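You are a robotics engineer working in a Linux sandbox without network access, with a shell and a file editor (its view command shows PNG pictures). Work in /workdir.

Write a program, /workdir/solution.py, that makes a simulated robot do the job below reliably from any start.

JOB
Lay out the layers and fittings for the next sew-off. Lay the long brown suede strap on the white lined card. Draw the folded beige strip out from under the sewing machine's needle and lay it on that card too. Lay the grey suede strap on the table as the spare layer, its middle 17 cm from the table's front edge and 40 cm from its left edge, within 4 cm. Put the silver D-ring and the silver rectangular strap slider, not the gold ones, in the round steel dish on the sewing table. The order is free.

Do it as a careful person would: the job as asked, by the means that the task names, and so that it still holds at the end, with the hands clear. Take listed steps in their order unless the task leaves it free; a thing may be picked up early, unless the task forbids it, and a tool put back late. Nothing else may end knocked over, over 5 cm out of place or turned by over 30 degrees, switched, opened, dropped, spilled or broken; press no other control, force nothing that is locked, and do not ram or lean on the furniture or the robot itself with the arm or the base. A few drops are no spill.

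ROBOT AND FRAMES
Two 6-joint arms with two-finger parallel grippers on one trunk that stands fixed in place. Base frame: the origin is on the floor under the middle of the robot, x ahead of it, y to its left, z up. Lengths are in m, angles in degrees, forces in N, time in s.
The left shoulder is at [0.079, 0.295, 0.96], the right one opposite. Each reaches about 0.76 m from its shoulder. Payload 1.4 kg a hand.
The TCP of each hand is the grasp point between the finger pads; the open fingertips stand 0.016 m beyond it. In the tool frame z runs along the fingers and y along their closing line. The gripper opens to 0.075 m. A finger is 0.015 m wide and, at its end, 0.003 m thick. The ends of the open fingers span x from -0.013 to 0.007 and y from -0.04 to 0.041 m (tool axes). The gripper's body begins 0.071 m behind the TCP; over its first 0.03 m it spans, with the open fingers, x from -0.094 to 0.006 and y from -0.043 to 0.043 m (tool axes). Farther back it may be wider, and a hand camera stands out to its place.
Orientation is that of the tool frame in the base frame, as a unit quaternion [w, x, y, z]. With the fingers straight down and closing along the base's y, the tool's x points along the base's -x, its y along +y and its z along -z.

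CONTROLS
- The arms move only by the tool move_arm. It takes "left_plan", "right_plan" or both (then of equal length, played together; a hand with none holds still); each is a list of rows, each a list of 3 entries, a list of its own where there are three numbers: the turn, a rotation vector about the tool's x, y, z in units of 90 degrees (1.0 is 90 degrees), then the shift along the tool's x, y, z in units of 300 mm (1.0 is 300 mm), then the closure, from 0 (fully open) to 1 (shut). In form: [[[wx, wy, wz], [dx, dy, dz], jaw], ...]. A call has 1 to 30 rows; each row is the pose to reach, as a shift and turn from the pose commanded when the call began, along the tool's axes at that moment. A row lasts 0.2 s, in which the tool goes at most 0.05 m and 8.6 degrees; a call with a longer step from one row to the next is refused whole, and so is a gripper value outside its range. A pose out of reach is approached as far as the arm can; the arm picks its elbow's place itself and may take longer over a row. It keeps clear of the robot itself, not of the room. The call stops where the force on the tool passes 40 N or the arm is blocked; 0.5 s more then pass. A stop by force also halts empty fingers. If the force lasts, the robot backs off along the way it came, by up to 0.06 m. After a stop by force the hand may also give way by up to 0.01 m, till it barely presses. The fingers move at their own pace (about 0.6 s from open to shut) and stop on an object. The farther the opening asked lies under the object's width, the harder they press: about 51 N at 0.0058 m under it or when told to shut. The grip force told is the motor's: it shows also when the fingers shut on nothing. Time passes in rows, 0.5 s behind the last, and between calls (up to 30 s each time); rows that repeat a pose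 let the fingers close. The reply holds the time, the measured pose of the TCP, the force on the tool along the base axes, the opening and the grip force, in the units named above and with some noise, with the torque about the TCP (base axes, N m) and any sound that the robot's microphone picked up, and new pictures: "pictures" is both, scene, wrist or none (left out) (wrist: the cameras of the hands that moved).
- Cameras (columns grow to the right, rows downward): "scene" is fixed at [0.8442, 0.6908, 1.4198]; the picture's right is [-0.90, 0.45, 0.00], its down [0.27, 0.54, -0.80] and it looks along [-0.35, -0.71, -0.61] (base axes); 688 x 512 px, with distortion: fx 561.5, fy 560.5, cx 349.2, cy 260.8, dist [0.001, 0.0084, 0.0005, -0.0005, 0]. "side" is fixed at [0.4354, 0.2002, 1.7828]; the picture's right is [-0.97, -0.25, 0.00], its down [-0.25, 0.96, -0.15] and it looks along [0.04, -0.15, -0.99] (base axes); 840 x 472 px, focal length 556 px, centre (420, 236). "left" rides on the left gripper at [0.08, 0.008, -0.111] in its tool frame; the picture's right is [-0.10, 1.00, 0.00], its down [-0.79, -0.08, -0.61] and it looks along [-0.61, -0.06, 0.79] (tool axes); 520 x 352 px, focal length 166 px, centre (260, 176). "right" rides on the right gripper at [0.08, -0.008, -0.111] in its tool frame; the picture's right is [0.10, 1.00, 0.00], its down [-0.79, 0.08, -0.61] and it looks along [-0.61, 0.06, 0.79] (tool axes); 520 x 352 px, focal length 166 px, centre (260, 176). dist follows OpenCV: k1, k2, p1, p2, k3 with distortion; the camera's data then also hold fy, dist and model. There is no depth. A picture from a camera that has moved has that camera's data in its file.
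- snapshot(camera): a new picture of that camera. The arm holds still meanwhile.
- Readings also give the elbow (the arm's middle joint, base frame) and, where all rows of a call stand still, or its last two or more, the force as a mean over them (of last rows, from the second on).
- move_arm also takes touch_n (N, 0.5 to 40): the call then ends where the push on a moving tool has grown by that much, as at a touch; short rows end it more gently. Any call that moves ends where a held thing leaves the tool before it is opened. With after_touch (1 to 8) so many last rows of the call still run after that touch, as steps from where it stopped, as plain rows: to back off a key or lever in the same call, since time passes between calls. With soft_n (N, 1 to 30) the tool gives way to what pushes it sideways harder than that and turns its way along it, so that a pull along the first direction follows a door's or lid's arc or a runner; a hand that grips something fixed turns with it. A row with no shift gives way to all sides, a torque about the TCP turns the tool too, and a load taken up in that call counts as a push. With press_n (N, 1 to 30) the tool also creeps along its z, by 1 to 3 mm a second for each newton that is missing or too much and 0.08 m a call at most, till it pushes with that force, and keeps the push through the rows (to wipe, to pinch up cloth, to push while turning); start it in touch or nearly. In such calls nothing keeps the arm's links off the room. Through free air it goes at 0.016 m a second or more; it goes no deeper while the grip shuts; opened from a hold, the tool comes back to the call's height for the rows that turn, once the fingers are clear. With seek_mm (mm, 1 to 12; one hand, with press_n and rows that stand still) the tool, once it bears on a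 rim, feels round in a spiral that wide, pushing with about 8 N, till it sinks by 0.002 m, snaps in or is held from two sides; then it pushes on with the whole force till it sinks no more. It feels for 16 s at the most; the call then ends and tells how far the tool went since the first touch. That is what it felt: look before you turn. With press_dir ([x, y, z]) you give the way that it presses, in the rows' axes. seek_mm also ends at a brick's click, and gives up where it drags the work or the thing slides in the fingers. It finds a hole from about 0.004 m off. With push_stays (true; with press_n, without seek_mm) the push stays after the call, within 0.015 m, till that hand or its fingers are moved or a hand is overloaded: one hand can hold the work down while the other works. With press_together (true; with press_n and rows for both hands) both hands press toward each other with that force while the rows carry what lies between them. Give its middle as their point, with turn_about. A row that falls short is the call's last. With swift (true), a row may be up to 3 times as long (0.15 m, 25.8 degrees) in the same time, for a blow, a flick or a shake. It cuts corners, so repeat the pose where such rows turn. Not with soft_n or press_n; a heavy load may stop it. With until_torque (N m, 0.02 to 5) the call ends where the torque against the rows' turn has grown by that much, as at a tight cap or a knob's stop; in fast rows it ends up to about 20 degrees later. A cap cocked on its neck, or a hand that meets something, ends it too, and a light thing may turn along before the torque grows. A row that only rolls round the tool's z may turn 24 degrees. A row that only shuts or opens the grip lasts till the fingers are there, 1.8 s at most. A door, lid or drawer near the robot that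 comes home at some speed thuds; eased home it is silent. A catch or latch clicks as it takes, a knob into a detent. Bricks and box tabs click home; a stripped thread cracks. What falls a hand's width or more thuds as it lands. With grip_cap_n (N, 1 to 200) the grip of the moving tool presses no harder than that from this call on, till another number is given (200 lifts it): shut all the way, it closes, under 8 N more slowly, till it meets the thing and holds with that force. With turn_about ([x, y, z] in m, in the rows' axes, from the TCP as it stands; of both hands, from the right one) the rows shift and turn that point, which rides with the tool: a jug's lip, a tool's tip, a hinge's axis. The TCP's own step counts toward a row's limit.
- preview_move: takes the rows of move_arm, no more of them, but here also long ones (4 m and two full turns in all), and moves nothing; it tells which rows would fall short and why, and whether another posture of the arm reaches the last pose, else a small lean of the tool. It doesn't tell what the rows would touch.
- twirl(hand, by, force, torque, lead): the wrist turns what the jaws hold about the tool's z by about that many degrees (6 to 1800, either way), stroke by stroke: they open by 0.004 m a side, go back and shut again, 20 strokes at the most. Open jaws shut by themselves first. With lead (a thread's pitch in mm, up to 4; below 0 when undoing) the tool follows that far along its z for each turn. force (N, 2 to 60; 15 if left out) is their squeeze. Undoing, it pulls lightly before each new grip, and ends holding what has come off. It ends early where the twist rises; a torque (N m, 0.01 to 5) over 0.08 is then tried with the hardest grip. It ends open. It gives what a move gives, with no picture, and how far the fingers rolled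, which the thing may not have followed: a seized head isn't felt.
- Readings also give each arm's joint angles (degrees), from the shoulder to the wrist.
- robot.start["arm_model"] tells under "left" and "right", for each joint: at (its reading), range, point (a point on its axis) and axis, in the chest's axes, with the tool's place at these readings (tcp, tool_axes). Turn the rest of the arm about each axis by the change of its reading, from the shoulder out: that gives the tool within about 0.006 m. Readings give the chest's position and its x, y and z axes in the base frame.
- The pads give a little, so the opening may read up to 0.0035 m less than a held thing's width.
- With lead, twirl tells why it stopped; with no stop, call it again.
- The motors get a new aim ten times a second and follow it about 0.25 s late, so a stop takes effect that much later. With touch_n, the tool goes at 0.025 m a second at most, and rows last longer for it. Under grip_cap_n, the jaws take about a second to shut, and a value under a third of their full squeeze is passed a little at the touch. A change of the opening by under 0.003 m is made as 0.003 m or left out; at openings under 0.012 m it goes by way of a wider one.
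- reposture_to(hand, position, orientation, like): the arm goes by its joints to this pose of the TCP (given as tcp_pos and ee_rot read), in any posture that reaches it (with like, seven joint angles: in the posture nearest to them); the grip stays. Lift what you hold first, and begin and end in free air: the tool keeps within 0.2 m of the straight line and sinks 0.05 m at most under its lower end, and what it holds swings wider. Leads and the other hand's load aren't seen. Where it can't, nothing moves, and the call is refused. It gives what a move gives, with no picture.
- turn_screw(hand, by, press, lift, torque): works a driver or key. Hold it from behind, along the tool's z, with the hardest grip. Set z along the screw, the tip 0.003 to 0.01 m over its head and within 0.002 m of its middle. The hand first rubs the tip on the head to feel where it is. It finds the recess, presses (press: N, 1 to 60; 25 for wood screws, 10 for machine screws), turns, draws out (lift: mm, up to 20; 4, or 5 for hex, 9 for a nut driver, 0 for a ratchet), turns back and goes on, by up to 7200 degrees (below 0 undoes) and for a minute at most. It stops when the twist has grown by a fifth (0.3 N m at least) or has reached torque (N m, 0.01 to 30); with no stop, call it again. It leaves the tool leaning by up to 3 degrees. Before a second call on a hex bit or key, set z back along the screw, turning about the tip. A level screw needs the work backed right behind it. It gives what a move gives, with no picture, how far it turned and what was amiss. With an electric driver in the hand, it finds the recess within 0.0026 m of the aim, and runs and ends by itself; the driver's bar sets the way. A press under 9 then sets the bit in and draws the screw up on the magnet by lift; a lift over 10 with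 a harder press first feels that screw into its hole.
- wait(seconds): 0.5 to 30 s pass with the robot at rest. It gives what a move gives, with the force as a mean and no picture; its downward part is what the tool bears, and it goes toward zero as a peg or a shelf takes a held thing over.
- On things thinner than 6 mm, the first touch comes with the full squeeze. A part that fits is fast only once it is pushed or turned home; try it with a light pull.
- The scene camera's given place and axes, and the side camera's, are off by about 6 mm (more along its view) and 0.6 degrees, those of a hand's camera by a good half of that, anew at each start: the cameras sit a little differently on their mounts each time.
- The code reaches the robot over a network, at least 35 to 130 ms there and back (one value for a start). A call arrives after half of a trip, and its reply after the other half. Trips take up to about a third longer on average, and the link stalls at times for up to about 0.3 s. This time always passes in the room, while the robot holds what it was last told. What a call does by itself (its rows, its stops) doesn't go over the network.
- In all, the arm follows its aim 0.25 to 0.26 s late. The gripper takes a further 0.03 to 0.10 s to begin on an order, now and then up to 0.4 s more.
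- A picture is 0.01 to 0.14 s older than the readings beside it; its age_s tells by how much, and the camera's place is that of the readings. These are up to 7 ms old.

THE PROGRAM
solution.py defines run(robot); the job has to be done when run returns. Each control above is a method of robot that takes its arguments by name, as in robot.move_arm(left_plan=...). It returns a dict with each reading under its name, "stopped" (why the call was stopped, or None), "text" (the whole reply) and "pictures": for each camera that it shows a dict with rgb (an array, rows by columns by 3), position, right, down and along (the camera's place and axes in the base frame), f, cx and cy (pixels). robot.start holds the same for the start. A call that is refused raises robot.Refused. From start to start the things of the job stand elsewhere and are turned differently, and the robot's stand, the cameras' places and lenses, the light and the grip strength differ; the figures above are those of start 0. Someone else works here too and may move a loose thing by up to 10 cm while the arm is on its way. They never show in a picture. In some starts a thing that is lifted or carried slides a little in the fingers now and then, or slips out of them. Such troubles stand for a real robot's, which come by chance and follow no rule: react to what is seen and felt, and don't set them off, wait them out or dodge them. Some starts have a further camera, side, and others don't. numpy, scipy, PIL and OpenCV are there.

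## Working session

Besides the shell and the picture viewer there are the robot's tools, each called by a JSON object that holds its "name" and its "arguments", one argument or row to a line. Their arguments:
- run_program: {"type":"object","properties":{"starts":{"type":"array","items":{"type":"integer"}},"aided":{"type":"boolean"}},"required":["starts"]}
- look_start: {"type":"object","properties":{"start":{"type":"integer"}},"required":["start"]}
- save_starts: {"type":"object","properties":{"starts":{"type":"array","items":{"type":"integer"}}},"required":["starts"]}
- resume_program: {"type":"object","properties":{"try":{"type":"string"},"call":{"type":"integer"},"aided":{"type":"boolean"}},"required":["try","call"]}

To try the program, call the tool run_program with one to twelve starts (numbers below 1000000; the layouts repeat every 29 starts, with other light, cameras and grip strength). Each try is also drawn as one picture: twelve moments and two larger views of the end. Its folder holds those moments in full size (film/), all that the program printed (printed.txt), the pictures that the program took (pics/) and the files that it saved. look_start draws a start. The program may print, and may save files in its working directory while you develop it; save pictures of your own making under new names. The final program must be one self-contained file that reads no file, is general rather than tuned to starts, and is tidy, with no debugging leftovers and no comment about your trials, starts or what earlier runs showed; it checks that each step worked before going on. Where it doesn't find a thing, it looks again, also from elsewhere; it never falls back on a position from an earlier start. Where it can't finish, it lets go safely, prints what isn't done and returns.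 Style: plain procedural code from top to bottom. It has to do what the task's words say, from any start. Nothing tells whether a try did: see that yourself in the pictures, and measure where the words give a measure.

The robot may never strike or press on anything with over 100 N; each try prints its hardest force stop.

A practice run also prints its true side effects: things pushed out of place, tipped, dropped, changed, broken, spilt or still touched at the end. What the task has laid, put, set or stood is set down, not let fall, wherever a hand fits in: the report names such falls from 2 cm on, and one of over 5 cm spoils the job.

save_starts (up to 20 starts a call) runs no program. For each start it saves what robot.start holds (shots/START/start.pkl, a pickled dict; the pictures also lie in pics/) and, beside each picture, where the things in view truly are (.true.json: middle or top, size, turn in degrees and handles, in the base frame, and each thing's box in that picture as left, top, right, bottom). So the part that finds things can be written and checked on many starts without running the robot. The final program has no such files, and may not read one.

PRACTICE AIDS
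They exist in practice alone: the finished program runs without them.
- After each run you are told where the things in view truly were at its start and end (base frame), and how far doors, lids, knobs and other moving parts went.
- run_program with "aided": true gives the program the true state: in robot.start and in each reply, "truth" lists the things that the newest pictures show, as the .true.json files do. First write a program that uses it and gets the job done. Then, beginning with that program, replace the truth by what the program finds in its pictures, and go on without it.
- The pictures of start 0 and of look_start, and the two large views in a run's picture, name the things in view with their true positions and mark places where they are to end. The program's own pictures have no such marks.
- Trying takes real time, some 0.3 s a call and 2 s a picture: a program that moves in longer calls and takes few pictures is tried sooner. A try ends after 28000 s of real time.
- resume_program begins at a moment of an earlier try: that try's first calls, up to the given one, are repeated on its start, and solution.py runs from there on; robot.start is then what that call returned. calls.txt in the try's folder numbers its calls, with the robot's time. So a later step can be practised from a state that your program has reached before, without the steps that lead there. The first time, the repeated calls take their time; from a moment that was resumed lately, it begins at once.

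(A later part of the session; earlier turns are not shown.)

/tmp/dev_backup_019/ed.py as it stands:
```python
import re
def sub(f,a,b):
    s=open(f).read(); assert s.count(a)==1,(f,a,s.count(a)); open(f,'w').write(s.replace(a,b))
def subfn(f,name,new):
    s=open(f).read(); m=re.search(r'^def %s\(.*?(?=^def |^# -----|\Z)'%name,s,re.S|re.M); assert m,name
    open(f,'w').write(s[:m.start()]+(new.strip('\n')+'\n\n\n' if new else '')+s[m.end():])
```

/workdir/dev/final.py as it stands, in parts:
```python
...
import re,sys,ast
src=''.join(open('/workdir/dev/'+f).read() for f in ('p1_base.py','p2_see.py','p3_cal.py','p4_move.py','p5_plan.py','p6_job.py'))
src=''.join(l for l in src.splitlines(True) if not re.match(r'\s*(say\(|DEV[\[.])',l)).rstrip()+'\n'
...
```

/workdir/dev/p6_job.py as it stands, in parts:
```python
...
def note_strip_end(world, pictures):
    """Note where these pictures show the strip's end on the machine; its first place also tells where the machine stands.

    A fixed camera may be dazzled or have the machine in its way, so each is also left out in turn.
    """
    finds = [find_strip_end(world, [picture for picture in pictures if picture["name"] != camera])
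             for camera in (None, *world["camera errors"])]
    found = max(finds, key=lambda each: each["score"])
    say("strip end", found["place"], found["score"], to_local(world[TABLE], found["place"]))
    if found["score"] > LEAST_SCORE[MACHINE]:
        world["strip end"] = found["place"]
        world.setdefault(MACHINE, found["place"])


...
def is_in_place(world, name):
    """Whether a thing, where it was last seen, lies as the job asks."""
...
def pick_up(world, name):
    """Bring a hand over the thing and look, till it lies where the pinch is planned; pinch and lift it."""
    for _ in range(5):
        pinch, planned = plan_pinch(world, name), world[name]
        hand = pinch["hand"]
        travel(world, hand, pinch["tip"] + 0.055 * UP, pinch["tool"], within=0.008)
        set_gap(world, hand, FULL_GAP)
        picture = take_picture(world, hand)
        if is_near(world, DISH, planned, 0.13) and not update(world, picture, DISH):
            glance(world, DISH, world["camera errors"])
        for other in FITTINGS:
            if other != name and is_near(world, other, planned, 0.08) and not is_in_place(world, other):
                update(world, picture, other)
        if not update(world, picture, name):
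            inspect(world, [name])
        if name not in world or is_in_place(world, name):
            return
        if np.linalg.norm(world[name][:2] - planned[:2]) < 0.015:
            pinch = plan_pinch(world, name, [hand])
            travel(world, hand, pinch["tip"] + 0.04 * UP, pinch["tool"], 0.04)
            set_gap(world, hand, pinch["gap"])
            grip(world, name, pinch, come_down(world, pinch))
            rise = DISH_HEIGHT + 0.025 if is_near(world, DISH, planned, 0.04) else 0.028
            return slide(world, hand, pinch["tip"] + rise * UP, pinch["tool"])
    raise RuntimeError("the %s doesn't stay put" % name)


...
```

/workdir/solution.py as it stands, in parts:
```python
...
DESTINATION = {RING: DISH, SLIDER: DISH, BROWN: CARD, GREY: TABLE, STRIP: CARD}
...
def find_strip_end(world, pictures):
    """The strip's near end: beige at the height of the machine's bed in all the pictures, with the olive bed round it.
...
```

View /workdir/runs/043_start257/film.png

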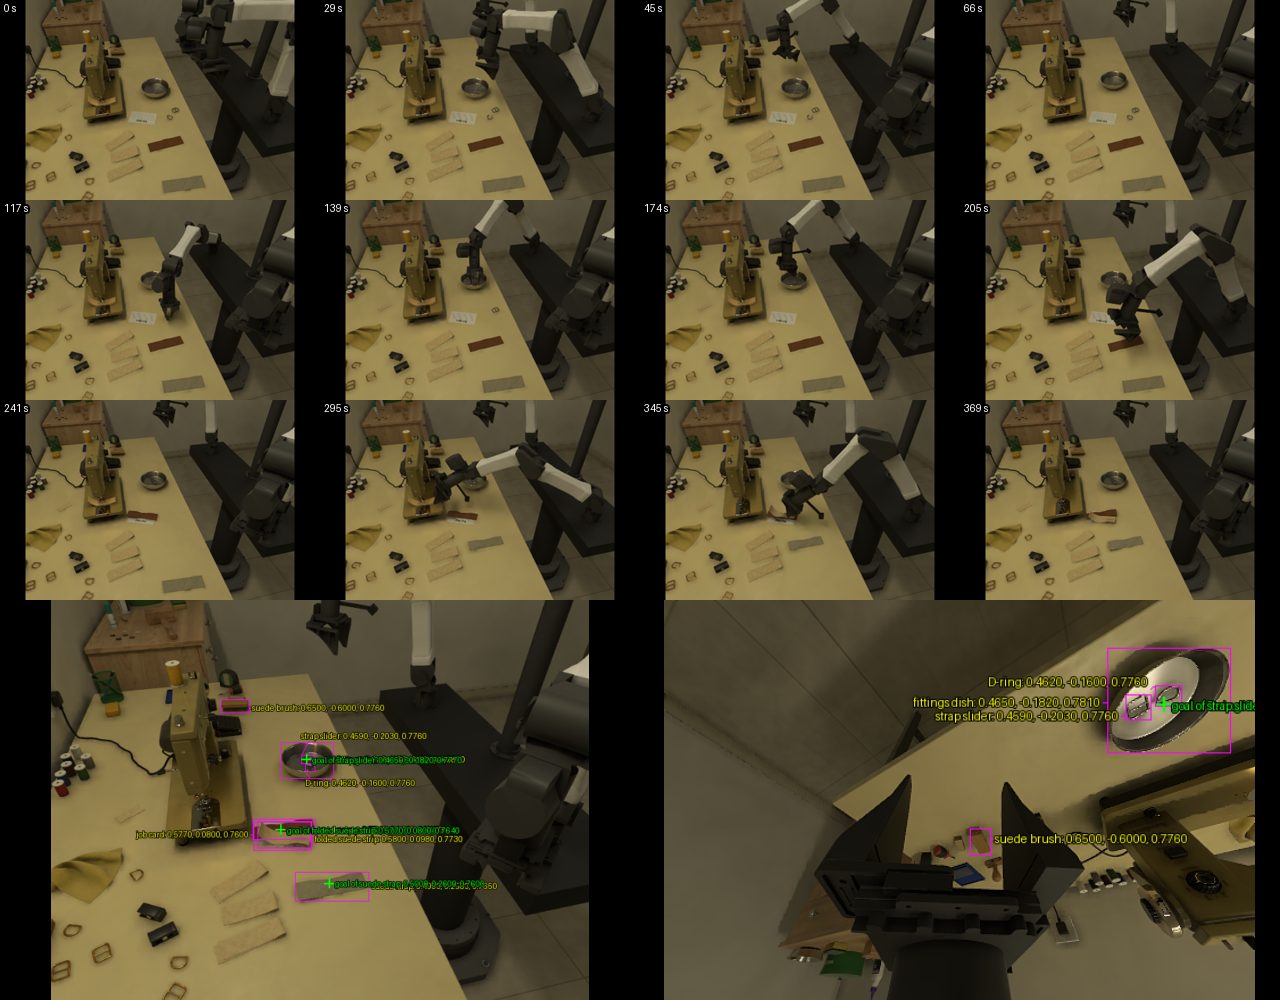

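```bash
cd /workdir/dev && python3 - <<'E'
from ed import *
sub('p6_job.py','''        if name not in world or is_in_place(world, name):
            return
''','''        if name not in world or DESTINATION[name] not in world or is_in_place(world, name):
            return
''')
sub('p6_job.py','''    finds = [find_strip_end(world, [picture for picture in pictures if picture["name"] != camera])
             for camera in (None, *world["camera errors"])]
    found = max(finds, key=lambda each: each["score"])
''','''    groups = [[picture for picture in pictures if picture["name"] != camera] for camera in (None, *world["camera errors"])]
    found = max((find_strip_end(world, group) for group in groups if group), key=lambda each: each["score"])
''')
E
python3 final.py && cd .. && python3 -c "import solution" && grep -n "say(\|DEV\|open(\|pickle\|truth" solution.py; grep -n "#" solution.py | grep -v "^[0-9]*:# ---" | cut -c1-150 | tail -22; cp solution.py dev/final_044.py; rm -rf __pycache__
```

```text
1439 lines; longest 129 ; over 130: 0 ; triple blanks 0
16:# The table and the things on it. Table axes start at its front left corner, x going back, y left.
29:RING_WAIST = (0, -0.003)  # where the D-ring is widest
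32:# The sewing machine's bed, head, tension dial and pillar, as boxes (low and high corner) in the axes of
33:# the strip's near end: x runs along the strip to the needle, z is the height above the floor.
38:# The strip is taken in two steps. Held by its fold, it is slid along the bed till it is clear of the needle;
39:# then it is pinched on its flat part and lifted off. Each step has the distances from the strip's end that
40:# will do, the best tilt and opening of the hand, and its path (how far toward the table's front, how far up).
45:# Brightness, blueness and redness, as logarithms of the ratio to the table top's.
54:# Each hand's survey: a spot's distance from the front edge and from the arm's foot toward the other arm,
55:# the camera's distance from it, and the hand's heading toward the other arm and its tilt, in degrees.
59:# The shelf that carries the arms (middle, half size), and the hand in tool axes.
66:FULL_SQUEEZE, FOLD_SQUEEZE = 200, 6  # in N; the strip's fold is held without crushing it, or it may catch on a finger
69:STEADY_BEND = 35 * DEG  # with a straighter elbow the arm sways and misjudges forces
391:    if name == STRIP:  # its end curls up, so it looks longer than it is
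617:    misses(values)  # leaves the fitted values in the world
991:    if BROWN in world:  # the hand's camera passes low over the table, and may drag the strap off the card
1119:        del world[DISH]  # there is bare table where the dish was
1170:    for picture in pictures:  # the dish may have been moved meanwhile, so the latest sight of it counts
1224:    if name not in (BROWN, GREY):  # fingertips that press hard skid as they shut
1230:    middle = TIP + (0.004 if name in FITTINGS else 0.015) * UP @ pinch["tool"]  # a fitting may swivel and hang down
1296:    if height > 0.002:  # the fingers stand on the bed's edge instead of reaching down before it
1323:        if destination == DISH and not shown:  # unlike the card, it can't be hidden by what is held
```

{"name": "run_program", "arguments": {
  "starts": [300,301,302,303,304,305,306,307,308,309]
}}

```text
start 300: the program ran to its end; ended at 359 s after 234 calls; force stops 0; side effects: none; picture: runs/044_start300/film.png
truly, at the start (base frame, m): suede strap middle [0.5, 0.16, 0.761], its own corners [[0.424, 0.177, 0.763], [0.427, 0.132, 0.761], [0.576, 0.143, 0.761], [0.573, 0.188, 0.763]], 100% lying open; job card middle [0.451, 0.056, 0.76], turned -168.0 degrees; folded suede strip middle [0.752, -0.1, 0.83], its own corners [[0.807, -0.081, 0.859], [0.807, -0.119, 0.859], [0.805, -0.119, 0.861], [0.805, -0.082, 0.861]], 45% lying open; suede strap middle [0.481, 0.349, 0.761], its own corners [[0.408, 0.377, 0.763], [0.404, 0.332, 0.761], [0.553, 0.32, 0.761], [0.557, 0.365, 0.763]], 100% lying open; sewing table front top [0.46, -0.2, 0.76], turned -90.0 degrees; D-ring middle [0.381, -0.111, 0.762], turned -179.0 degrees; fittings dish middle [0.528, -0.24, 0.781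], turned -137.0 degrees; strap slider middle [0.404, -0.074, 0.762], turned -81.0 degrees; zigzag slider middle [0.701, -0.2, 1.001], slid to 0.0 (shut 0.0, open 0.036); thread tension dial middle [0.71, -0.138, 0.926], turned to -0.0 degrees (shut 0.0, open 240.0); thread take-up lever middle [0.733, -0.107, 0.997], turned to 0.0 degrees (shut -25.0, open 60.0); stitch length dial middle [0.702, -0.322, 0.972], turned to 200.0 degrees (shut 0.0, open 250.0); doubled suede offcut middle [0.673, 0.175, 0.762], its own corners [[0.729, 0.202, 0.761], [0.733, 0.158, 0.761], [0.724, 0.159, 0.762], [0.719, 0.203, 0.762]], 55% lying open; reverse button middle [0.705, -0.322, 0.917], slid to -0.0 (shut 0.0, open 0.007); doubled suede offcut middle [0.689, 0.099, 0.762], its own corners [[0.735, 0.148, 0.761], [0.754, 0.111, 0.761], [0.749, 0.105, 0.762], [0.73, 0.143, 0.762]], 55% lying open
truly, at the end (base frame, m): suede strap middle [0.457, 0.042, 0.767], its own corners [[0.38, 0.054, 0.761], [0.386, 0.01, 0.761], [0.533, 0.031, 0.767], [0.526, 0.075, 0.77]], 100% lying open; job card middle [0.454, 0.058, 0.76], turned -168.0 degrees; folded suede strip middle [0.449, 0.072, 0.777], its own corners [[0.503, 0.106, 0.787], [0.511, 0.07, 0.797], [0.508, 0.075, 0.809], [0.5, 0.11, 0.799]], 47% lying open; suede strap middle [0.494, 0.164, 0.766], its own corners [[0.42, 0.189, 0.761], [0.419, 0.144, 0.761], [0.568, 0.14, 0.769], [0.569, 0.185, 0.77]], 100% lying open; sewing table front top [0.46, -0.2, 0.76], turned -90.0 degrees; D-ring middle [0.526, -0.22, 0.776], turned -177.0 degrees; fittings dish middle [0.528, -0.24, 0.781], turned -137.0 degrees; strap slider middle [0.524, -0.261, 0.776], turned -79.0 degrees; stitch length dial middle [0.702, -0.322, 0.972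], turned to 200.0 degrees (shut 0.0, open 250.0); reverse button middle [0.705, -0.322, 0.917], slid to -0.0 (shut 0.0, open 0.007); power switch middle [0.705, -0.332, 0.882], slid to 0.02 (shut 0.0, open 0.02)
truly, parts that move: zigzag slider slides from 0 (shut) to 36 (open) mm: 0 at the start, 0 to 0 on the way, 0 at the end; thread tension dial turns from 0 (shut) to 240 (open) degrees: -0 at the start, -0 to -0 on the way, 0 at the end; thread take-up lever turns from -25 (shut) to 60 (open) degrees: 0 at the start, 0 to 0.1 on the way, 0.1 at the end; stitch length dial turns from 0 (shut) to 250 (open) degrees: 200 at the start, 200 to 200 on the way, 200 at the end; reverse button slides from 0 (shut) to 7 (open) mm: -0 at the start, -0 to -0 on the way, -0 at the end; power switch slides from 0 (shut) to 20 (open) mm: 20 at the start, 20 to 20 on the way, 20 at the end; leather clip jaw turns from 0 (shut) to 28 (open) degrees: -0 at the start, -0 to -0 on the way, -0 at the end; slide plate slides from 0 (shut) to 50 (open) mm: 0 at the start, 0 to 0 on the way, 0 at the end
All is laid out.

start 301: the program ran to its end; ended at 346 s after 230 calls; force stops 0; side effects: none; picture: runs/044_start301/film.png
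truly, at the start (base frame, m): suede strap middle [0.5, 0.21, 0.761], its own corners [[0.424, 0.227, 0.763], [0.427, 0.182, 0.761], [0.576, 0.193, 0.761], [0.573, 0.238, 0.763]], 100% lying open; job card middle [0.414, -0.01, 0.76], turned -153.0 degrees; folded suede strip middle [0.752, -0.05, 0.83], its own corners [[0.807, -0.031, 0.859], [0.807, -0.069, 0.859], [0.805, -0.069, 0.861], [0.805, -0.032, 0.861]], 45% lying open; suede strap middle [0.481, 0.399, 0.761], its own corners [[0.408, 0.427, 0.763], [0.404, 0.382, 0.761], [0.553, 0.37, 0.761], [0.557, 0.415, 0.763]], 100% lying open; sewing table front top [0.46, -0.15, 0.76], turned -90.0 degrees; D-ring middle [0.534, -0.101, 0.762], turned -34.0 degrees; fittings dish middle [0.505, -0.266, 0.781], turned -95.0 degrees; strap slider middle [0.58, -0.138, 0.762], turned 174.0 degrees; zigzag slider middle [0.701, -0.15, 1.001], slid to 0.0 (shut 0.0, open 0.036); stitch length dial middle [0.702, -0.272, 0.972], turned to 200.0 degrees (shut 0.0, open 250.0); thread tension dial middle [0.71, -0.088, 0.926], turned to -0.0 degrees (shut 0.0, open 240.0); reverse button middle [0.705, -0.272, 0.917], slid to -0.0 (shut 0.0, open 0.007); doubled suede offcut middle [0.673, 0.225, 0.762], its own corners [[0.729, 0.252, 0.761], [0.733, 0.208, 0.761], [0.724, 0.209, 0.762], [0.719, 0.253, 0.762]], 55% lying open; doubled suede offcut middle [0.689, 0.149, 0.762], its own corners [[0.735, 0.198, 0.761], [0.754, 0.161, 0.761], [0.749, 0.155, 0.762], [0.73, 0.193, 0.762]], 55% lying open; drop feed knob middle [0.693, -0.255, 0.832], turned to 0.0 degrees (shut 0.0, open 90.0); power switch middle [0.705, -0.282, 0.882], slid to 0.02 (shut 0.0, open 0.02)
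truly, at the end (base frame, m): suede strap middle [0.419, -0.021, 0.767], its own corners [[0.343, -0.034, 0.761], [0.362, -0.074, 0.761], [0.495, -0.008, 0.767], [0.475, 0.032, 0.769]], 100% lying open; job card middle [0.416, -0.009, 0.76], turned -154.0 degrees; folded suede strip middle [0.408, 0.007, 0.773], its own corners [[0.448, 0.051, 0.798], [0.462, 0.018, 0.808], [0.46, 0.019, 0.808], [0.446, 0.052, 0.798]], 44% lying open; suede strap middle [0.501, 0.212, 0.765], its own corners [[0.427, 0.235, 0.762], [0.426, 0.19, 0.762], [0.575, 0.189, 0.769], [0.576, 0.234, 0.767]], 100% lying open; sewing table front top [0.46, -0.15, 0.76], turned -90.0 degrees; D-ring middle [0.506, -0.241, 0.776], turned -33.0 degrees; fittings dish middle [0.505, -0.266, 0.781], turned -95.0 degrees; strap slider middle [0.501, -0.283, 0.776], turned 170.0 degrees; stitch length dial middle [0.702, -0.272, 0.972], turned to 200.0 degrees (shut 0.0, open 250.0)
truly, parts that move: zigzag slider slides from 0 (shut) to 36 (open) mm: 0 at the start, 0 to 0 on the way, 0 at the end; stitch length dial turns from 0 (shut) to 250 (open) degrees: 200 at the start, 200 to 200 on the way, 200 at the end; thread tension dial turns from 0 (shut) to 240 (open) degrees: -0 at the start, -0 to -0 on the way, 0 at the end; reverse button slides from 0 (shut) to 7 (open) mm: -0 at the start, -0 to -0 on the way, -0 at the end; drop feed knob turns from 0 (shut) to 90 (open) degrees: 0 at the start, 0 to 0 on the way, 0 at the end; power switch slides from 0 (shut) to 20 (open) mm: 20 at the start, 20 to 20 on the way, 20 at the end; leather clip jaw turns from 0 (shut) to 28 (open) degrees: -0 at the start, -0 to -0 on the way, -0 at the end; slide plate slides from 0 (shut) to 50 (open) mm: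 0 at the start, 0 to 0 on the way, 0 at the end
All is laid out.

start 302: the program ran to its end; ended at 396 s after 238 calls; force stops 0; side effects: none; picture: runs/044_start302/film.png
truly, at the start (base frame, m): suede strap middle [0.5, 0.26, 0.761], its own corners [[0.424, 0.277, 0.763], [0.427, 0.232, 0.761], [0.576, 0.243, 0.761], [0.573, 0.288, 0.763]], 100% lying open; job card middle [0.567, 0.074, 0.76], turned 109.0 degrees; folded suede strip middle [0.752, 0.001, 0.83], its own corners [[0.807, 0.019, 0.859], [0.807, -0.018, 0.859], [0.805, -0.019, 0.861], [0.805, 0.019, 0.861]], 45% lying open; suede strap middle [0.48, 0.449, 0.761], its own corners [[0.408, 0.477, 0.763], [0.404, 0.432, 0.761], [0.553, 0.421, 0.761], [0.557, 0.465, 0.763]], 100% lying open; sewing table front top [0.46, -0.1, 0.76], turned -90.0 degrees; D-ring middle [0.417, 0.159, 0.762], turned -147.0 degrees; fittings dish middle [0.501, -0.142, 0.781], turned -22.0 degrees; strap slider middle [0.438, 0.078, 0.762], turned -28.0 degrees; zigzag slider middle [0.701, -0.1, 1.001], slid to 0.0 (shut 0.0, open 0.036)
truly, at the end (base frame, m): suede strap middle [0.586, 0.085, 0.765], its own corners [[0.588, 0.163, 0.762], [0.545, 0.151, 0.761], [0.585, 0.007, 0.765], [0.628, 0.02, 0.77]], 100% lying open; job card middle [0.573, 0.073, 0.76], turned 109.0 degrees; folded suede strip middle [0.551, 0.067, 0.775], its own corners [[0.581, 0.012, 0.793], [0.544, 0.004, 0.789], [0.536, 0.006, 0.8], [0.572, 0.012, 0.807]], 48% lying open; suede strap middle [0.494, 0.268, 0.767], its own corners [[0.42, 0.289, 0.762], [0.421, 0.244, 0.761], [0.569, 0.245, 0.771], [0.569, 0.29, 0.77]], 100% lying open; sewing table front top [0.46, -0.1, 0.76], turned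 -90.0 degrees; D-ring middle [0.499, -0.116, 0.776], turned -148.0 degrees; fittings dish middle [0.501, -0.142, 0.781], turned -22.0 degrees; strap slider middle [0.495, -0.161, 0.776], turned -30.0 degrees; suede brush middle [0.65, -0.6, 0.776], turned -10.0 degrees
truly, parts that move: zigzag slider slides from 0 (shut) to 36 (open) mm: 0 at the start, 0 to 0 on the way, 0 at the end; slide plate slides from 0 (shut) to 50 (open) mm: 0 at the start, 0 to 0 on the way, 0 at the end; leather clip jaw turns from 0 (shut) to 28 (open) degrees: -0 at the start, -0 to -0 on the way, -0 at the end; thread tension dial turns from 0 (shut) to 240 (open) degrees: -0 at the start, -0 to -0 on the way, 0 at the end; presser foot slides from 0 (shut) to 12 (open) mm: 11.4 at the start, 11.4 to 11.7 on the way, 11.7 at the end; presser foot lever turns from 0 (shut) to 85 (open) degrees: 81.1 at the start, 81.1 to 83.3 on the way, 83.1 at the end; presser foot thumb screw turns from 0 (shut) to 90 (open) degrees: 0 at the start, 0 to 0 on the way, 0 at the end; foot pressure knob turns from 0 (shut) to 180 (open) degrees: 90 at the start, 90 to 90 on the way, 90 at the end
All is laid out.

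start 303: the program ran to its end; ended at 353 s after 226 calls; force stops 0; side effects: none; picture: runs/044_start303/film.png
truly, at the start (base frame, m): suede strap middle [0.55, 0.26, 0.761], its own corners [[0.474, 0.277, 0.763], [0.477, 0.232, 0.761], [0.626, 0.243, 0.761], [0.623, 0.288, 0.763]], 100% lying open; job card middle [0.569, 0.062, 0.76], turned -8.0 degrees; folded suede strip middle [0.802, 0.0, 0.83], its own corners [[0.857, 0.019, 0.859], [0.857, -0.019, 0.859], [0.855, -0.019, 0.861], [0.855, 0.018, 0.861]], 45% lying open; suede strap middle [0.531, 0.449, 0.761], its own corners [[0.458, 0.477, 0.763], [0.454, 0.432, 0.761], [0.603, 0.42, 0.761], [0.607, 0.465, 0.763]], 100% lying open; sewing table front top [0.51, -0.1, 0.76], turned -90.0 degrees; D-ring middle [0.42, -0.085, 0.762], turned 177.0 degrees; fittings dish middle [0.499, -0.272, 0.781], turned -22.0 degrees; strap slider middle [0.517, -0.136, 0.762], turned -158.0 degrees
truly, at the end (base frame, m): suede strap middle [0.567, 0.047, 0.767], its own corners [[0.497, 0.08, 0.762], [0.49, 0.036, 0.761], [0.638, 0.015, 0.766], [0.643, 0.059, 0.77]], 100% lying open; job card middle [0.57, 0.061, 0.76], turned -8.0 degrees; folded suede strip middle [0.568, 0.075, 0.773], its own corners [[0.626, 0.088, 0.798], [0.618, 0.053, 0.808], [0.617, 0.055, 0.808], [0.624, 0.09, 0.798]], 45% lying open; suede strap middle [0.541, 0.26, 0.767], its own corners [[0.467, 0.281, 0.762], [0.468, 0.236, 0.761], [0.616, 0.239, 0.77], [0.615, 0.283, 0.769]], 99% lying open; sewing table front top [0.51, -0.1, 0.76], turned -90.0 degrees; D-ring middle [0.499, -0.253, 0.776], turned 171.0 degrees; fittings dish middle [0.499, -0.272, 0.781], turned -22.0 degrees; strap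 slider middle [0.498, -0.297, 0.776], turned -160.0 degrees
truly, parts that move: leather clip jaw turns from 0 (shut) to 28 (open) degrees: -0 at the start, -0 to -0 on the way, -0 at the end; slide plate slides from 0 (shut) to 50 (open) mm: 0 at the start, 0 to 0 on the way, 0 at the end; thread tension dial turns from 0 (shut) to 240 (open) degrees: -0 at the start, -0 to -0 on the way, 0 at the end; presser foot slides from 0 (shut) to 12 (open) mm: 11.4 at the start, 11.4 to 11.7 on the way, 11.7 at the end; zigzag slider slides from 0 (shut) to 36 (open) mm: 0 at the start, 0 to 0 on the way, 0 at the end; presser foot lever turns from 0 (shut) to 85 (open) degrees: 81.1 at the start, 81.1 to 83.2 on the way, 83 at the end; presser foot thumb screw turns from 0 (shut) to 90 (open) degrees: 0 at the start, 0 to 0 on the way, 0 at the end; foot pressure knob turns from 0 (shut) to 180 (open) degrees: 90 at the start, 90 to 90 on the way, 90 at the end
All is laid out.

start 304: the program ran to its end; ended at 386 s after 257 calls; force stops 0; side effects: none; picture: runs/044_start304/film.png
truly, at the start (base frame, m): suede strap middle [0.55, 0.21, 0.761], its own corners [[0.474, 0.227, 0.763], [0.477, 0.182, 0.761], [0.626, 0.193, 0.761], [0.623, 0.238, 0.763]], 100% lying open; job card middle [0.542, 0.044, 0.76], turned 7.0 degrees; folded suede strip middle [0.802, -0.05, 0.83], its own corners [[0.857, -0.031, 0.859], [0.857, -0.069, 0.859], [0.855, -0.069, 0.861], [0.855, -0.032, 0.861]], 45% lying open; suede strap middle [0.531, 0.399, 0.761], its own corners [[0.458, 0.427, 0.763], [0.454, 0.382, 0.761], [0.603, 0.37, 0.761], [0.607, 0.415, 0.763]], 100% lying open; sewing table front top [0.51, -0.15, 0.76], turned -90.0 degrees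; D-ring middle [0.539, -0.165, 0.762], turned -102.0 degrees; fittings dish middle [0.476, -0.319, 0.781], turned -121.0 degrees; strap slider middle [0.625, -0.113, 0.762], turned -143.0 degrees
truly, at the end (base frame, m): suede strap middle [0.55, 0.025, 0.767], its own corners [[0.473, 0.036, 0.766], [0.48, -0.008, 0.765], [0.627, 0.015, 0.762], [0.619, 0.059, 0.765]], 100% lying open; job card middle [0.541, 0.044, 0.76], turned 7.0 degrees; folded suede strip middle [0.541, 0.063, 0.772], its own corners [[0.598, 0.092, 0.79], [0.603, 0.056, 0.794], [0.602, 0.054, 0.795], [0.597, 0.091, 0.793]], 46% lying open; suede strap middle [0.537, 0.216, 0.772], its own corners [[0.469, 0.241, 0.784], [0.467, 0.196, 0.785], [0.608, 0.192, 0.782], [0.609, 0.236, 0.784]], 93% lying open; sewing table front top [0.51, -0.15, 0.76], turned -90.0 degrees; D-ring middle [0.485, -0.297, 0.776], turned -100.0 degrees; fittings dish middle [0.476, -0.319, 0.781], turned -121.0 degrees; strap slider middle [0.48, -0.34, 0.776], turned -140.0 degrees
truly, parts that move: leather clip jaw turns from 0 (shut) to 28 (open) degrees: -0 at the start, -0 to -0 on the way, -0 at the end; slide plate slides from 0 (shut) to 50 (open) mm: 0 at the start, 0 to 0 on the way, 0 at the end; leather clip jaw turns from 0 (shut) to 28 (open) degrees: -0 at the start, -0 to -0 on the way, -0 at the end; leather clip jaw turns from 0 (shut) to 28 (open) degrees: -0 at the start, -0 to -0 on the way, -0 at the end; thread tension dial turns from 0 (shut) to 240 (open) degrees: -0 at the start, -0 to -0 on the way, 0 at the end; needle bar slides from -24 (shut) to 10 (open) mm: -0 at the start, -0 to -0 on the way, -0 at the end; presser foot slides from 0 (shut) to 12 (open) mm: 11.4 at the start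, 11.4 to 11.7 on the way, 11.7 at the end; thread take-up lever turns from -25 (shut) to 60 (open) degrees: 0 at the start, 0 to 0 on the way, 0 at the end
All is laid out.

start 305: the program ran to its end; ended at 356 s after 232 calls; force stops 0; side effects: none; picture: runs/044_start305/film.png
truly, at the start (base frame, m): suede strap middle [0.5, 0.16, 0.761], its own corners [[0.424, 0.177, 0.763], [0.427, 0.132, 0.761], [0.576, 0.143, 0.761], [0.573, 0.188, 0.763]], 100% lying open; job card middle [0.443, -0.015, 0.76], turned 43.0 degrees; folded suede strip middle [0.752, -0.1, 0.83], its own corners [[0.807, -0.081, 0.859], [0.807, -0.119, 0.859], [0.805, -0.119, 0.861], [0.805, -0.082, 0.861]], 45% lying open; suede strap middle [0.481, 0.349, 0.761], its own corners [[0.408, 0.377, 0.763], [0.404, 0.332, 0.761], [0.553, 0.32, 0.761], [0.557, 0.365, 0.763]], 100% lying open; sewing table front top [0.46, -0.2, 0.76], turned -90.0 degrees; D-ring middle [0.463, -0.162, 0.762], turned -14.0 degrees; fittings dish middle [0.468, -0.297, 0.781], turned 44.0 degrees; strap slider middle [0.579, -0.036, 0.762], turned 61.0 degrees; zigzag slider middle [0.701, -0.2, 1.001], slid to 0.0 (shut 0.0, open 0.036); thread tension dial middle [0.71, -0.138, 0.926], turned to -0.0 degrees (shut 0.0, open 240.0); stitch length dial middle [0.702, -0.322, 0.972], turned to 200.0 degrees (shut 0.0, open 250.0)
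truly, at the end (base frame, m): suede strap middle [0.459, -0.027, 0.766], its own corners [[0.393, -0.069, 0.766], [0.427, -0.098, 0.764], [0.524, 0.016, 0.763], [0.489, 0.044, 0.765]], 100% lying open; job card middle [0.445, -0.015, 0.76], turned 43.0 degrees; folded suede strip middle [0.438, 0.002, 0.773], its own corners [[0.464, 0.06, 0.788], [0.49, 0.035, 0.796], [0.488, 0.035, 0.798], [0.462, 0.061, 0.789]], 46% lying open; suede strap middle [0.499, 0.159, 0.764], its own corners [[0.424, 0.18, 0.764], [0.425, 0.135, 0.764], [0.574, 0.138, 0.765], [0.573, 0.183, 0.764]], 100% lying open; sewing table front top [0.46, -0.2, 0.76], turned -90.0 degrees; D-ring middle [0.469, -0.275, 0.776], turned -9.0 degrees; fittings dish middle [0.468, -0.297, 0.781], turned 44.0 degrees; strap slider middle [0.468, -0.324, 0.776], turned 69.0 degrees; stitch length dial middle [0.702, -0.322, 0.972], turned to 200.0 degrees (shut 0.0, open 250.0); reverse button middle [0.705, -0.322, 0.917], slid to -0.0 (shut 0.0, open 0.007); power switch middle [0.705, -0.332, 0.882], slid to 0.02 (shut 0.0, open 0.02)
truly, parts that move: zigzag slider slides from 0 (shut) to 36 (open) mm: 0 at the start, 0 to 0 on the way, 0 at the end; thread tension dial turns from 0 (shut) to 240 (open) degrees: -0 at the start, -0 to -0 on the way, 0 at the end; stitch length dial turns from 0 (shut) to 250 (open) degrees: 200 at the start, 200 to 200 on the way, 200 at the end; reverse button slides from 0 (shut) to 7 (open) mm: -0 at the start, -0 to -0 on the way, -0 at the end; power switch slides from 0 (shut) to 20 (open) mm: 20 at the start, 20 to 20 on the way, 20 at the end; leather clip jaw turns from 0 (shut) to 28 (open) degrees: -0 at the start, -0 to -0 on the way, -0 at the end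; slide plate slides from 0 (shut) to 50 (open) mm: 0 at the start, 0 to 0 on the way, 0 at the end; presser foot thumb screw turns from 0 (shut) to 90 (open) degrees: 0 at the start, 0 to 0 on the way, 0 at the end
All is laid out.

start 306: the program ran to its end; ended at 359 s after 229 calls; force stops 0; side effects: none; picture: runs/044_start306/film.png
truly, at the start (base frame, m): suede strap middle [0.55, 0.16, 0.761], its own corners [[0.474, 0.177, 0.763], [0.477, 0.132, 0.761], [0.626, 0.143, 0.761], [0.623, 0.188, 0.763]], 100% lying open; job card middle [0.508, 0.075, 0.76], turned -179.0 degrees; folded suede strip middle [0.802, -0.1, 0.83], its own corners [[0.857, -0.081, 0.859], [0.857, -0.119, 0.859], [0.855, -0.119, 0.861], [0.855, -0.082, 0.861]], 45% lying open; suede strap middle [0.531, 0.349, 0.761], its own corners [[0.458, 0.377, 0.763], [0.454, 0.332, 0.761], [0.603, 0.32, 0.761], [0.607, 0.365, 0.763]], 100% lying open; sewing table front top [0.51, -0.2, 0.76], turned -90.0 degrees; D-ring middle [0.404, 0.039, 0.762], turned -41.0 degrees; fittings dish middle [0.517, -0.318, 0.781], turned -69.0 degrees; strap slider middle [0.471, -0.052, 0.762], turned -9.0 degrees
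truly, at the end (base frame, m): suede strap middle [0.506, 0.059, 0.767], its own corners [[0.432, 0.082, 0.761], [0.432, 0.037, 0.761], [0.58, 0.038, 0.767], [0.58, 0.082, 0.77]], 98% lying open; job card middle [0.509, 0.076, 0.76], turned -179.0 degrees; folded suede strip middle [0.503, 0.09, 0.772], its own corners [[0.559, 0.112, 0.798], [0.557, 0.075, 0.805], [0.556, 0.077, 0.806], [0.557, 0.113, 0.798]], 45% lying open; suede strap middle [0.549, 0.16, 0.765], its own corners [[0.473, 0.178, 0.762], [0.476, 0.134, 0.761], [0.624, 0.141, 0.768], [0.622, 0.186, 0.768]], 100% lying open; sewing table front top [0.51, -0.2, 0.76], turned -90.0 degrees; D-ring middle [0.517, -0.299, 0.776], turned -40.0 degrees; fittings dish middle [0.517, -0.318, 0.781], turned -69.0 degrees; strap slider middle [0.514, -0.341, 0.776], turned 11.0 degrees
truly, parts that move: leather clip jaw turns from 0 (shut) to 28 (open) degrees: -0 at the start, -0 to -0 on the way, -0 at the end; slide plate slides from 0 (shut) to 50 (open) mm: 0 at the start, 0 to 0 on the way, 0 at the end; thread tension dial turns from 0 (shut) to 240 (open) degrees: -0 at the start, -0 to -0 on the way, 0 at the end; zigzag slider slides from 0 (shut) to 36 (open) mm: 0 at the start, 0 to 0 on the way, 0 at the end; presser foot slides from 0 (shut) to 12 (open) mm: 11.4 at the start, 11.4 to 11.7 on the way, 11.7 at the end; foot pressure knob turns from 0 (shut) to 180 (open) degrees: 90 at the start, 90 to 90 on the way, 90 at the end; stitch length dial turns from 0 (shut) to 250 (open) degrees: 200 at the start, 200 to 200 on the way, 200 at the end; reverse button slides from 0 (shut) to 7 (open) mm: -0 at the start, -0 to -0 on the way, -0 at the end
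All is laid out.

start 307: the program ran to its end; ended at 366 s after 232 calls; force stops 0; side effects: none; picture: runs/044_start307/film.png
truly, at the start (base frame, m): suede strap middle [0.55, 0.21, 0.761], its own corners [[0.474, 0.227, 0.763], [0.477, 0.182, 0.761], [0.626, 0.193, 0.761], [0.623, 0.238, 0.763]], 100% lying open; job card middle [0.596, 0.042, 0.76], turned -41.0 degrees; folded suede strip middle [0.802, -0.049, 0.83], its own corners [[0.857, -0.031, 0.859], [0.857, -0.068, 0.859], [0.855, -0.069, 0.861], [0.855, -0.031, 0.861]], 45% lying open; suede strap middle [0.53, 0.399, 0.761], its own corners [[0.458, 0.427, 0.763], [0.454, 0.382, 0.761], [0.603, 0.371, 0.761], [0.607, 0.415, 0.763]], 100% lying open; sewing table front top [0.51, -0.15, 0.76], turned -90.0 degrees; D-ring middle [0.43, 0.025, 0.762], turned -10.0 degrees; fittings dish middle [0.599, -0.299, 0.781], turned -163.0 degrees; strap slider middle [0.611, -0.103, 0.762], turned 113.0 degrees; zigzag slider middle [0.751, -0.15, 1.001], slid to 0.0 (shut 0.0, open 0.036)
truly, at the end (base frame, m): suede strap middle [0.591, 0.031, 0.765], its own corners [[0.547, 0.096, 0.763], [0.519, 0.061, 0.761], [0.635, -0.033, 0.765], [0.663, 0.002, 0.769]], 100% lying open; job card middle [0.599, 0.045, 0.76], turned -42.0 degrees; folded suede strip middle [0.608, 0.056, 0.773], its own corners [[0.668, 0.059, 0.793], [0.656, 0.024, 0.8], [0.656, 0.025, 0.802], [0.667, 0.06, 0.796]], 44% lying open; suede strap middle [0.549, 0.215, 0.767], its own corners [[0.475, 0.236, 0.761], [0.476, 0.191, 0.761], [0.624, 0.194, 0.771], [0.623, 0.238, 0.769]], 99% lying open; sewing table front top [0.51, -0.15, 0.76], turned -90.0 degrees; D-ring middle [0.596,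 -0.277, 0.776], turned -1.0 degrees; fittings dish middle [0.599, -0.299, 0.781], turned -163.0 degrees; strap slider middle [0.598, -0.32, 0.776], turned 69.0 degrees
truly, parts that move: zigzag slider slides from 0 (shut) to 36 (open) mm: 0 at the start, 0 to 0 on the way, 0 at the end; leather clip jaw turns from 0 (shut) to 28 (open) degrees: -0 at the start, -0 to -0 on the way, -0 at the end; slide plate slides from 0 (shut) to 50 (open) mm: 0 at the start, 0 to 0 on the way, 0 at the end; thread tension dial turns from 0 (shut) to 240 (open) degrees: -0 at the start, -0 to -0 on the way, 0 at the end; presser foot thumb screw turns from 0 (shut) to 90 (open) degrees: 0 at the start, 0 to 0 on the way, 0 at the end; presser foot slides from 0 (shut) to 12 (open) mm: 11.4 at the start, 11.4 to 11.7 on the way, 11.7 at the end; foot pressure knob turns from 0 (shut) to 180 (open) degrees: 90 at the start, 90 to 90 on the way, 90 at the end; needle bar slides from -24 (shut) to 10 (open) mm: -0 at the start, -0 to -0 on the way, -0 at the end
All is laid out.

start 308: the program ran to its end; ended at 349 s after 227 calls; force stops 0; side effects: none; picture: runs/044_start308/film.png
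truly, at the start (base frame, m): suede strap middle [0.5, 0.26, 0.761], its own corners [[0.424, 0.277, 0.763], [0.427, 0.232, 0.761], [0.576, 0.243, 0.761], [0.573, 0.288, 0.763]], 100% lying open; job card middle [0.414, 0.092, 0.76], turned 21.0 degrees; folded suede strip middle [0.752, 0.001, 0.83], its own corners [[0.807, 0.019, 0.859], [0.807, -0.018, 0.859], [0.805, -0.019, 0.861], [0.805, 0.019, 0.861]], 45% lying open; suede strap middle [0.48, 0.449, 0.761], its own corners [[0.408, 0.477, 0.763], [0.404, 0.432, 0.761], [0.553, 0.421, 0.761], [0.557, 0.465, 0.763]], 100% lying open; sewing table front top [0.46, -0.1, 0.76], turned -90.0 degrees; D-ring middle [0.453, -0.029, 0.762], turned 77.0 degrees; fittings dish middle [0.427, -0.22, 0.781], turned 51.0 degrees; strap slider middle [0.567, -0.022, 0.762], turned -155.0 degrees; doubled suede offcut middle [0.673, 0.275, 0.762], its own corners [[0.729, 0.302, 0.761], [0.733, 0.258, 0.761], [0.724, 0.259, 0.762], [0.719, 0.303, 0.762]], 55% lying open; doubled suede offcut middle [0.689, 0.199, 0.762], its own corners [[0.735, 0.248, 0.761], [0.754, 0.211, 0.761], [0.749, 0.205, 0.762], [0.73, 0.243, 0.762]], 55% lying open; doubled suede offcut middle [0.678, 0.345, 0.762], its own corners [[0.74, 0.382, 0.761], [0.75, 0.343, 0.761], [0.739, 0.337, 0.762], [0.731, 0.376, 0.762]], 56% lying open; zigzag slider middle [0.701, -0.1, 1.001], slid to 0.0 (shut 0.0, open 0.036)
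truly, at the end (base frame, m): suede strap middle [0.421, 0.076, 0.766], its own corners [[0.343, 0.07, 0.762], [0.359, 0.028, 0.761], [0.498, 0.084, 0.766], [0.481, 0.125, 0.77]], 100% lying open; job card middle [0.413, 0.092, 0.76], turned 20.0 degrees; folded suede strip middle [0.41, 0.105, 0.778], its own corners [[0.452, 0.145, 0.799], [0.465, 0.111, 0.808], [0.451, 0.122, 0.826], [0.437, 0.154, 0.812]], 47% lying open; suede strap middle [0.495, 0.264, 0.767], its own corners [[0.42, 0.284, 0.761], [0.422, 0.239, 0.761], [0.57, 0.245, 0.771], [0.569, 0.289, 0.77]], 99% lying open; sewing table front top [0.46, -0.1, 0.76], turned -90.0 degrees; D-ring middle [0.43, -0.197, 0.776], turned 79.0 degrees; fittings dish middle [0.427, -0.22, 0.781], turned 51.0 degrees; strap slider middle [0.432, -0.24, 0.776], turned -150.0 degrees; suede brush middle [0.65, -0.6, 0.776], turned -10.0 degrees
truly, parts that move: zigzag slider slides from 0 (shut) to 36 (open) mm: 0 at the start, 0 to 0 on the way, 0 at the end; slide plate slides from 0 (shut) to 50 (open) mm: 0 at the start, 0 to 0 on the way, 0 at the end; leather clip jaw turns from 0 (shut) to 28 (open) degrees: -0 at the start, -0 to -0 on the way, -0 at the end; presser foot thumb screw turns from 0 (shut) to 90 (open) degrees: 0 at the start, 0 to 0 on the way, 0 at the end; thread tension dial turns from 0 (shut) to 240 (open) degrees: -0 at the start, -0 to -0 on the way, 0 at the end; needle bar slides from -24 (shut) to 10 (open) mm: -0 at the start, -0 to -0 on the way, -0 at the end; presser foot slides from 0 (shut) to 12 (open) mm: 11.4 at the start, 11.4 to 11.7 on the way, 11.7 at the end; thread take-up lever turns from -25 (shut) to 60 (open) degrees: 0 at the start, 0 to 0.1 on the way, 0.1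 at the end
All is laid out.

start 309: the program ran to its end; ended at 356 s after 230 calls; force stops 0; side effects: none; picture: runs/044_start309/film.png
truly, at the start (base frame, m): suede strap middle [0.5, 0.26, 0.761], its own corners [[0.424, 0.277, 0.763], [0.427, 0.232, 0.761], [0.576, 0.243, 0.761], [0.573, 0.288, 0.763]], 100% lying open; job card middle [0.431, -0.098, 0.76], turned -12.0 degrees; folded suede strip middle [0.752, 0.0, 0.83], its own corners [[0.807, 0.019, 0.859], [0.807, -0.019, 0.859], [0.805, -0.019, 0.861], [0.805, 0.018, 0.861]], 45% lying open; suede strap middle [0.481, 0.449, 0.761], its own corners [[0.408, 0.477, 0.763], [0.404, 0.432, 0.761], [0.553, 0.42, 0.761], [0.557, 0.465, 0.763]], 100% lying open; sewing table front top [0.46, -0.1, 0.76], turned -90.0 degrees; D-ring middle [0.374, -0.196, 0.762], turned -59.0 degrees; fittings dish middle [0.477, -0.305, 0.781], turned 88.0 degrees; strap slider middle [0.541, -0.182, 0.762], turned -5.0 degrees; stitch length dial middle [0.702, -0.222, 0.972], turned to 200.0 degrees (shut 0.0, open 250.0); zigzag slider middle [0.701, -0.1, 1.001], slid to 0.0 (shut 0.0, open 0.036); reverse button middle [0.705, -0.222, 0.917], slid to -0.0 (shut 0.0, open 0.007); bobbin winder latch middle [0.729, -0.224, 1.051], slid to 0.0 (shut 0.0, open 0.008); power switch middle [0.705, -0.232, 0.882], slid to 0.02 (shut 0.0, open 0.02); drop feed knob middle [0.693, -0.205, 0.832], turned to 0.0 degrees (shut 0.0, open 90.0); thread tension dial middle [0.71, -0.038, 0.926], turned to -0.0 degrees (shut 0.0, open 240.0)
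truly, at the end (base frame, m): suede strap middle [0.428, -0.113, 0.767], its own corners [[0.36, -0.076, 0.764], [0.351, -0.12, 0.761], [0.497, -0.149, 0.765], [0.505, -0.105, 0.769]], 100% lying open; job card middle [0.432, -0.097, 0.76], turned -12.0 degrees; folded suede strip middle [0.453, -0.074, 0.772], its own corners [[0.513, -0.064, 0.793], [0.507, -0.101, 0.793], [0.507, -0.097, 0.804], [0.513, -0.061, 0.795]], 47% lying open; suede strap middle [0.498, 0.269, 0.767], its own corners [[0.423, 0.29, 0.762], [0.425, 0.245, 0.761], [0.572, 0.248, 0.771], [0.572, 0.292, 0.769]], 99% lying open; sewing table front top [0.46, -0.1, 0.76], turned -90.0 degrees; D-ring middle [0.478, -0.283, 0.776], turned -59.0 degrees; fittings dish middle [0.477, -0.305, 0.781], turned 88.0 degrees; strap slider middle [0.48, -0.326, 0.776], turned 0.0 degrees; suede brush middle [0.65, -0.6, 0.776], turned -10.0 degrees
truly, parts that move: stitch length dial turns from 0 (shut) to 250 (open) degrees: 200 at the start, 200 to 200 on the way, 200 at the end; zigzag slider slides from 0 (shut) to 36 (open) mm: 0 at the start, 0 to 0 on the way, 0 at the end; reverse button slides from 0 (shut) to 7 (open) mm: -0 at the start, -0 to -0 on the way, -0 at the end; bobbin winder latch slides from 0 (shut) to 8 (open) mm: 0 at the start, 0 to 0 on the way, 0 at the end; power switch slides from 0 (shut) to 20 (open) mm: 20 at the start, 20 to 20 on the way, 20 at the end; drop feed knob turns from 0 (shut) to 90 (open) degrees: 0 at the start, 0 to 0 on the way, 0 at the end; thread tension dial turns from 0 (shut) to 240 (open) degrees: -0 at the start, -0 to -0 on the way, 0 at the end; slide plate slides from 0 (shut) to 50 (open) mm: 0 at the start, 0 to 0 on the way, 0 at the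 end
All is laid out.
```

```bash
cd /workdir; ls runs | tail -15; ls runs/044_start304; cat runs/044_start304/printed.txt | tail -20; cmp solution.py dev/final_044.py && echo same; wc -l solution.py
```

```text
043_start263
043_start264
043_start266
043_start267
043_start269
044_start300
044_start301
044_start302
044_start303
044_start304
044_start305
044_start306
044_start307
044_start308
044_start309
calls.txt
film
film.png
pics
printed.txt
solution.py
All is laid out.
same
1438 solution.py
```

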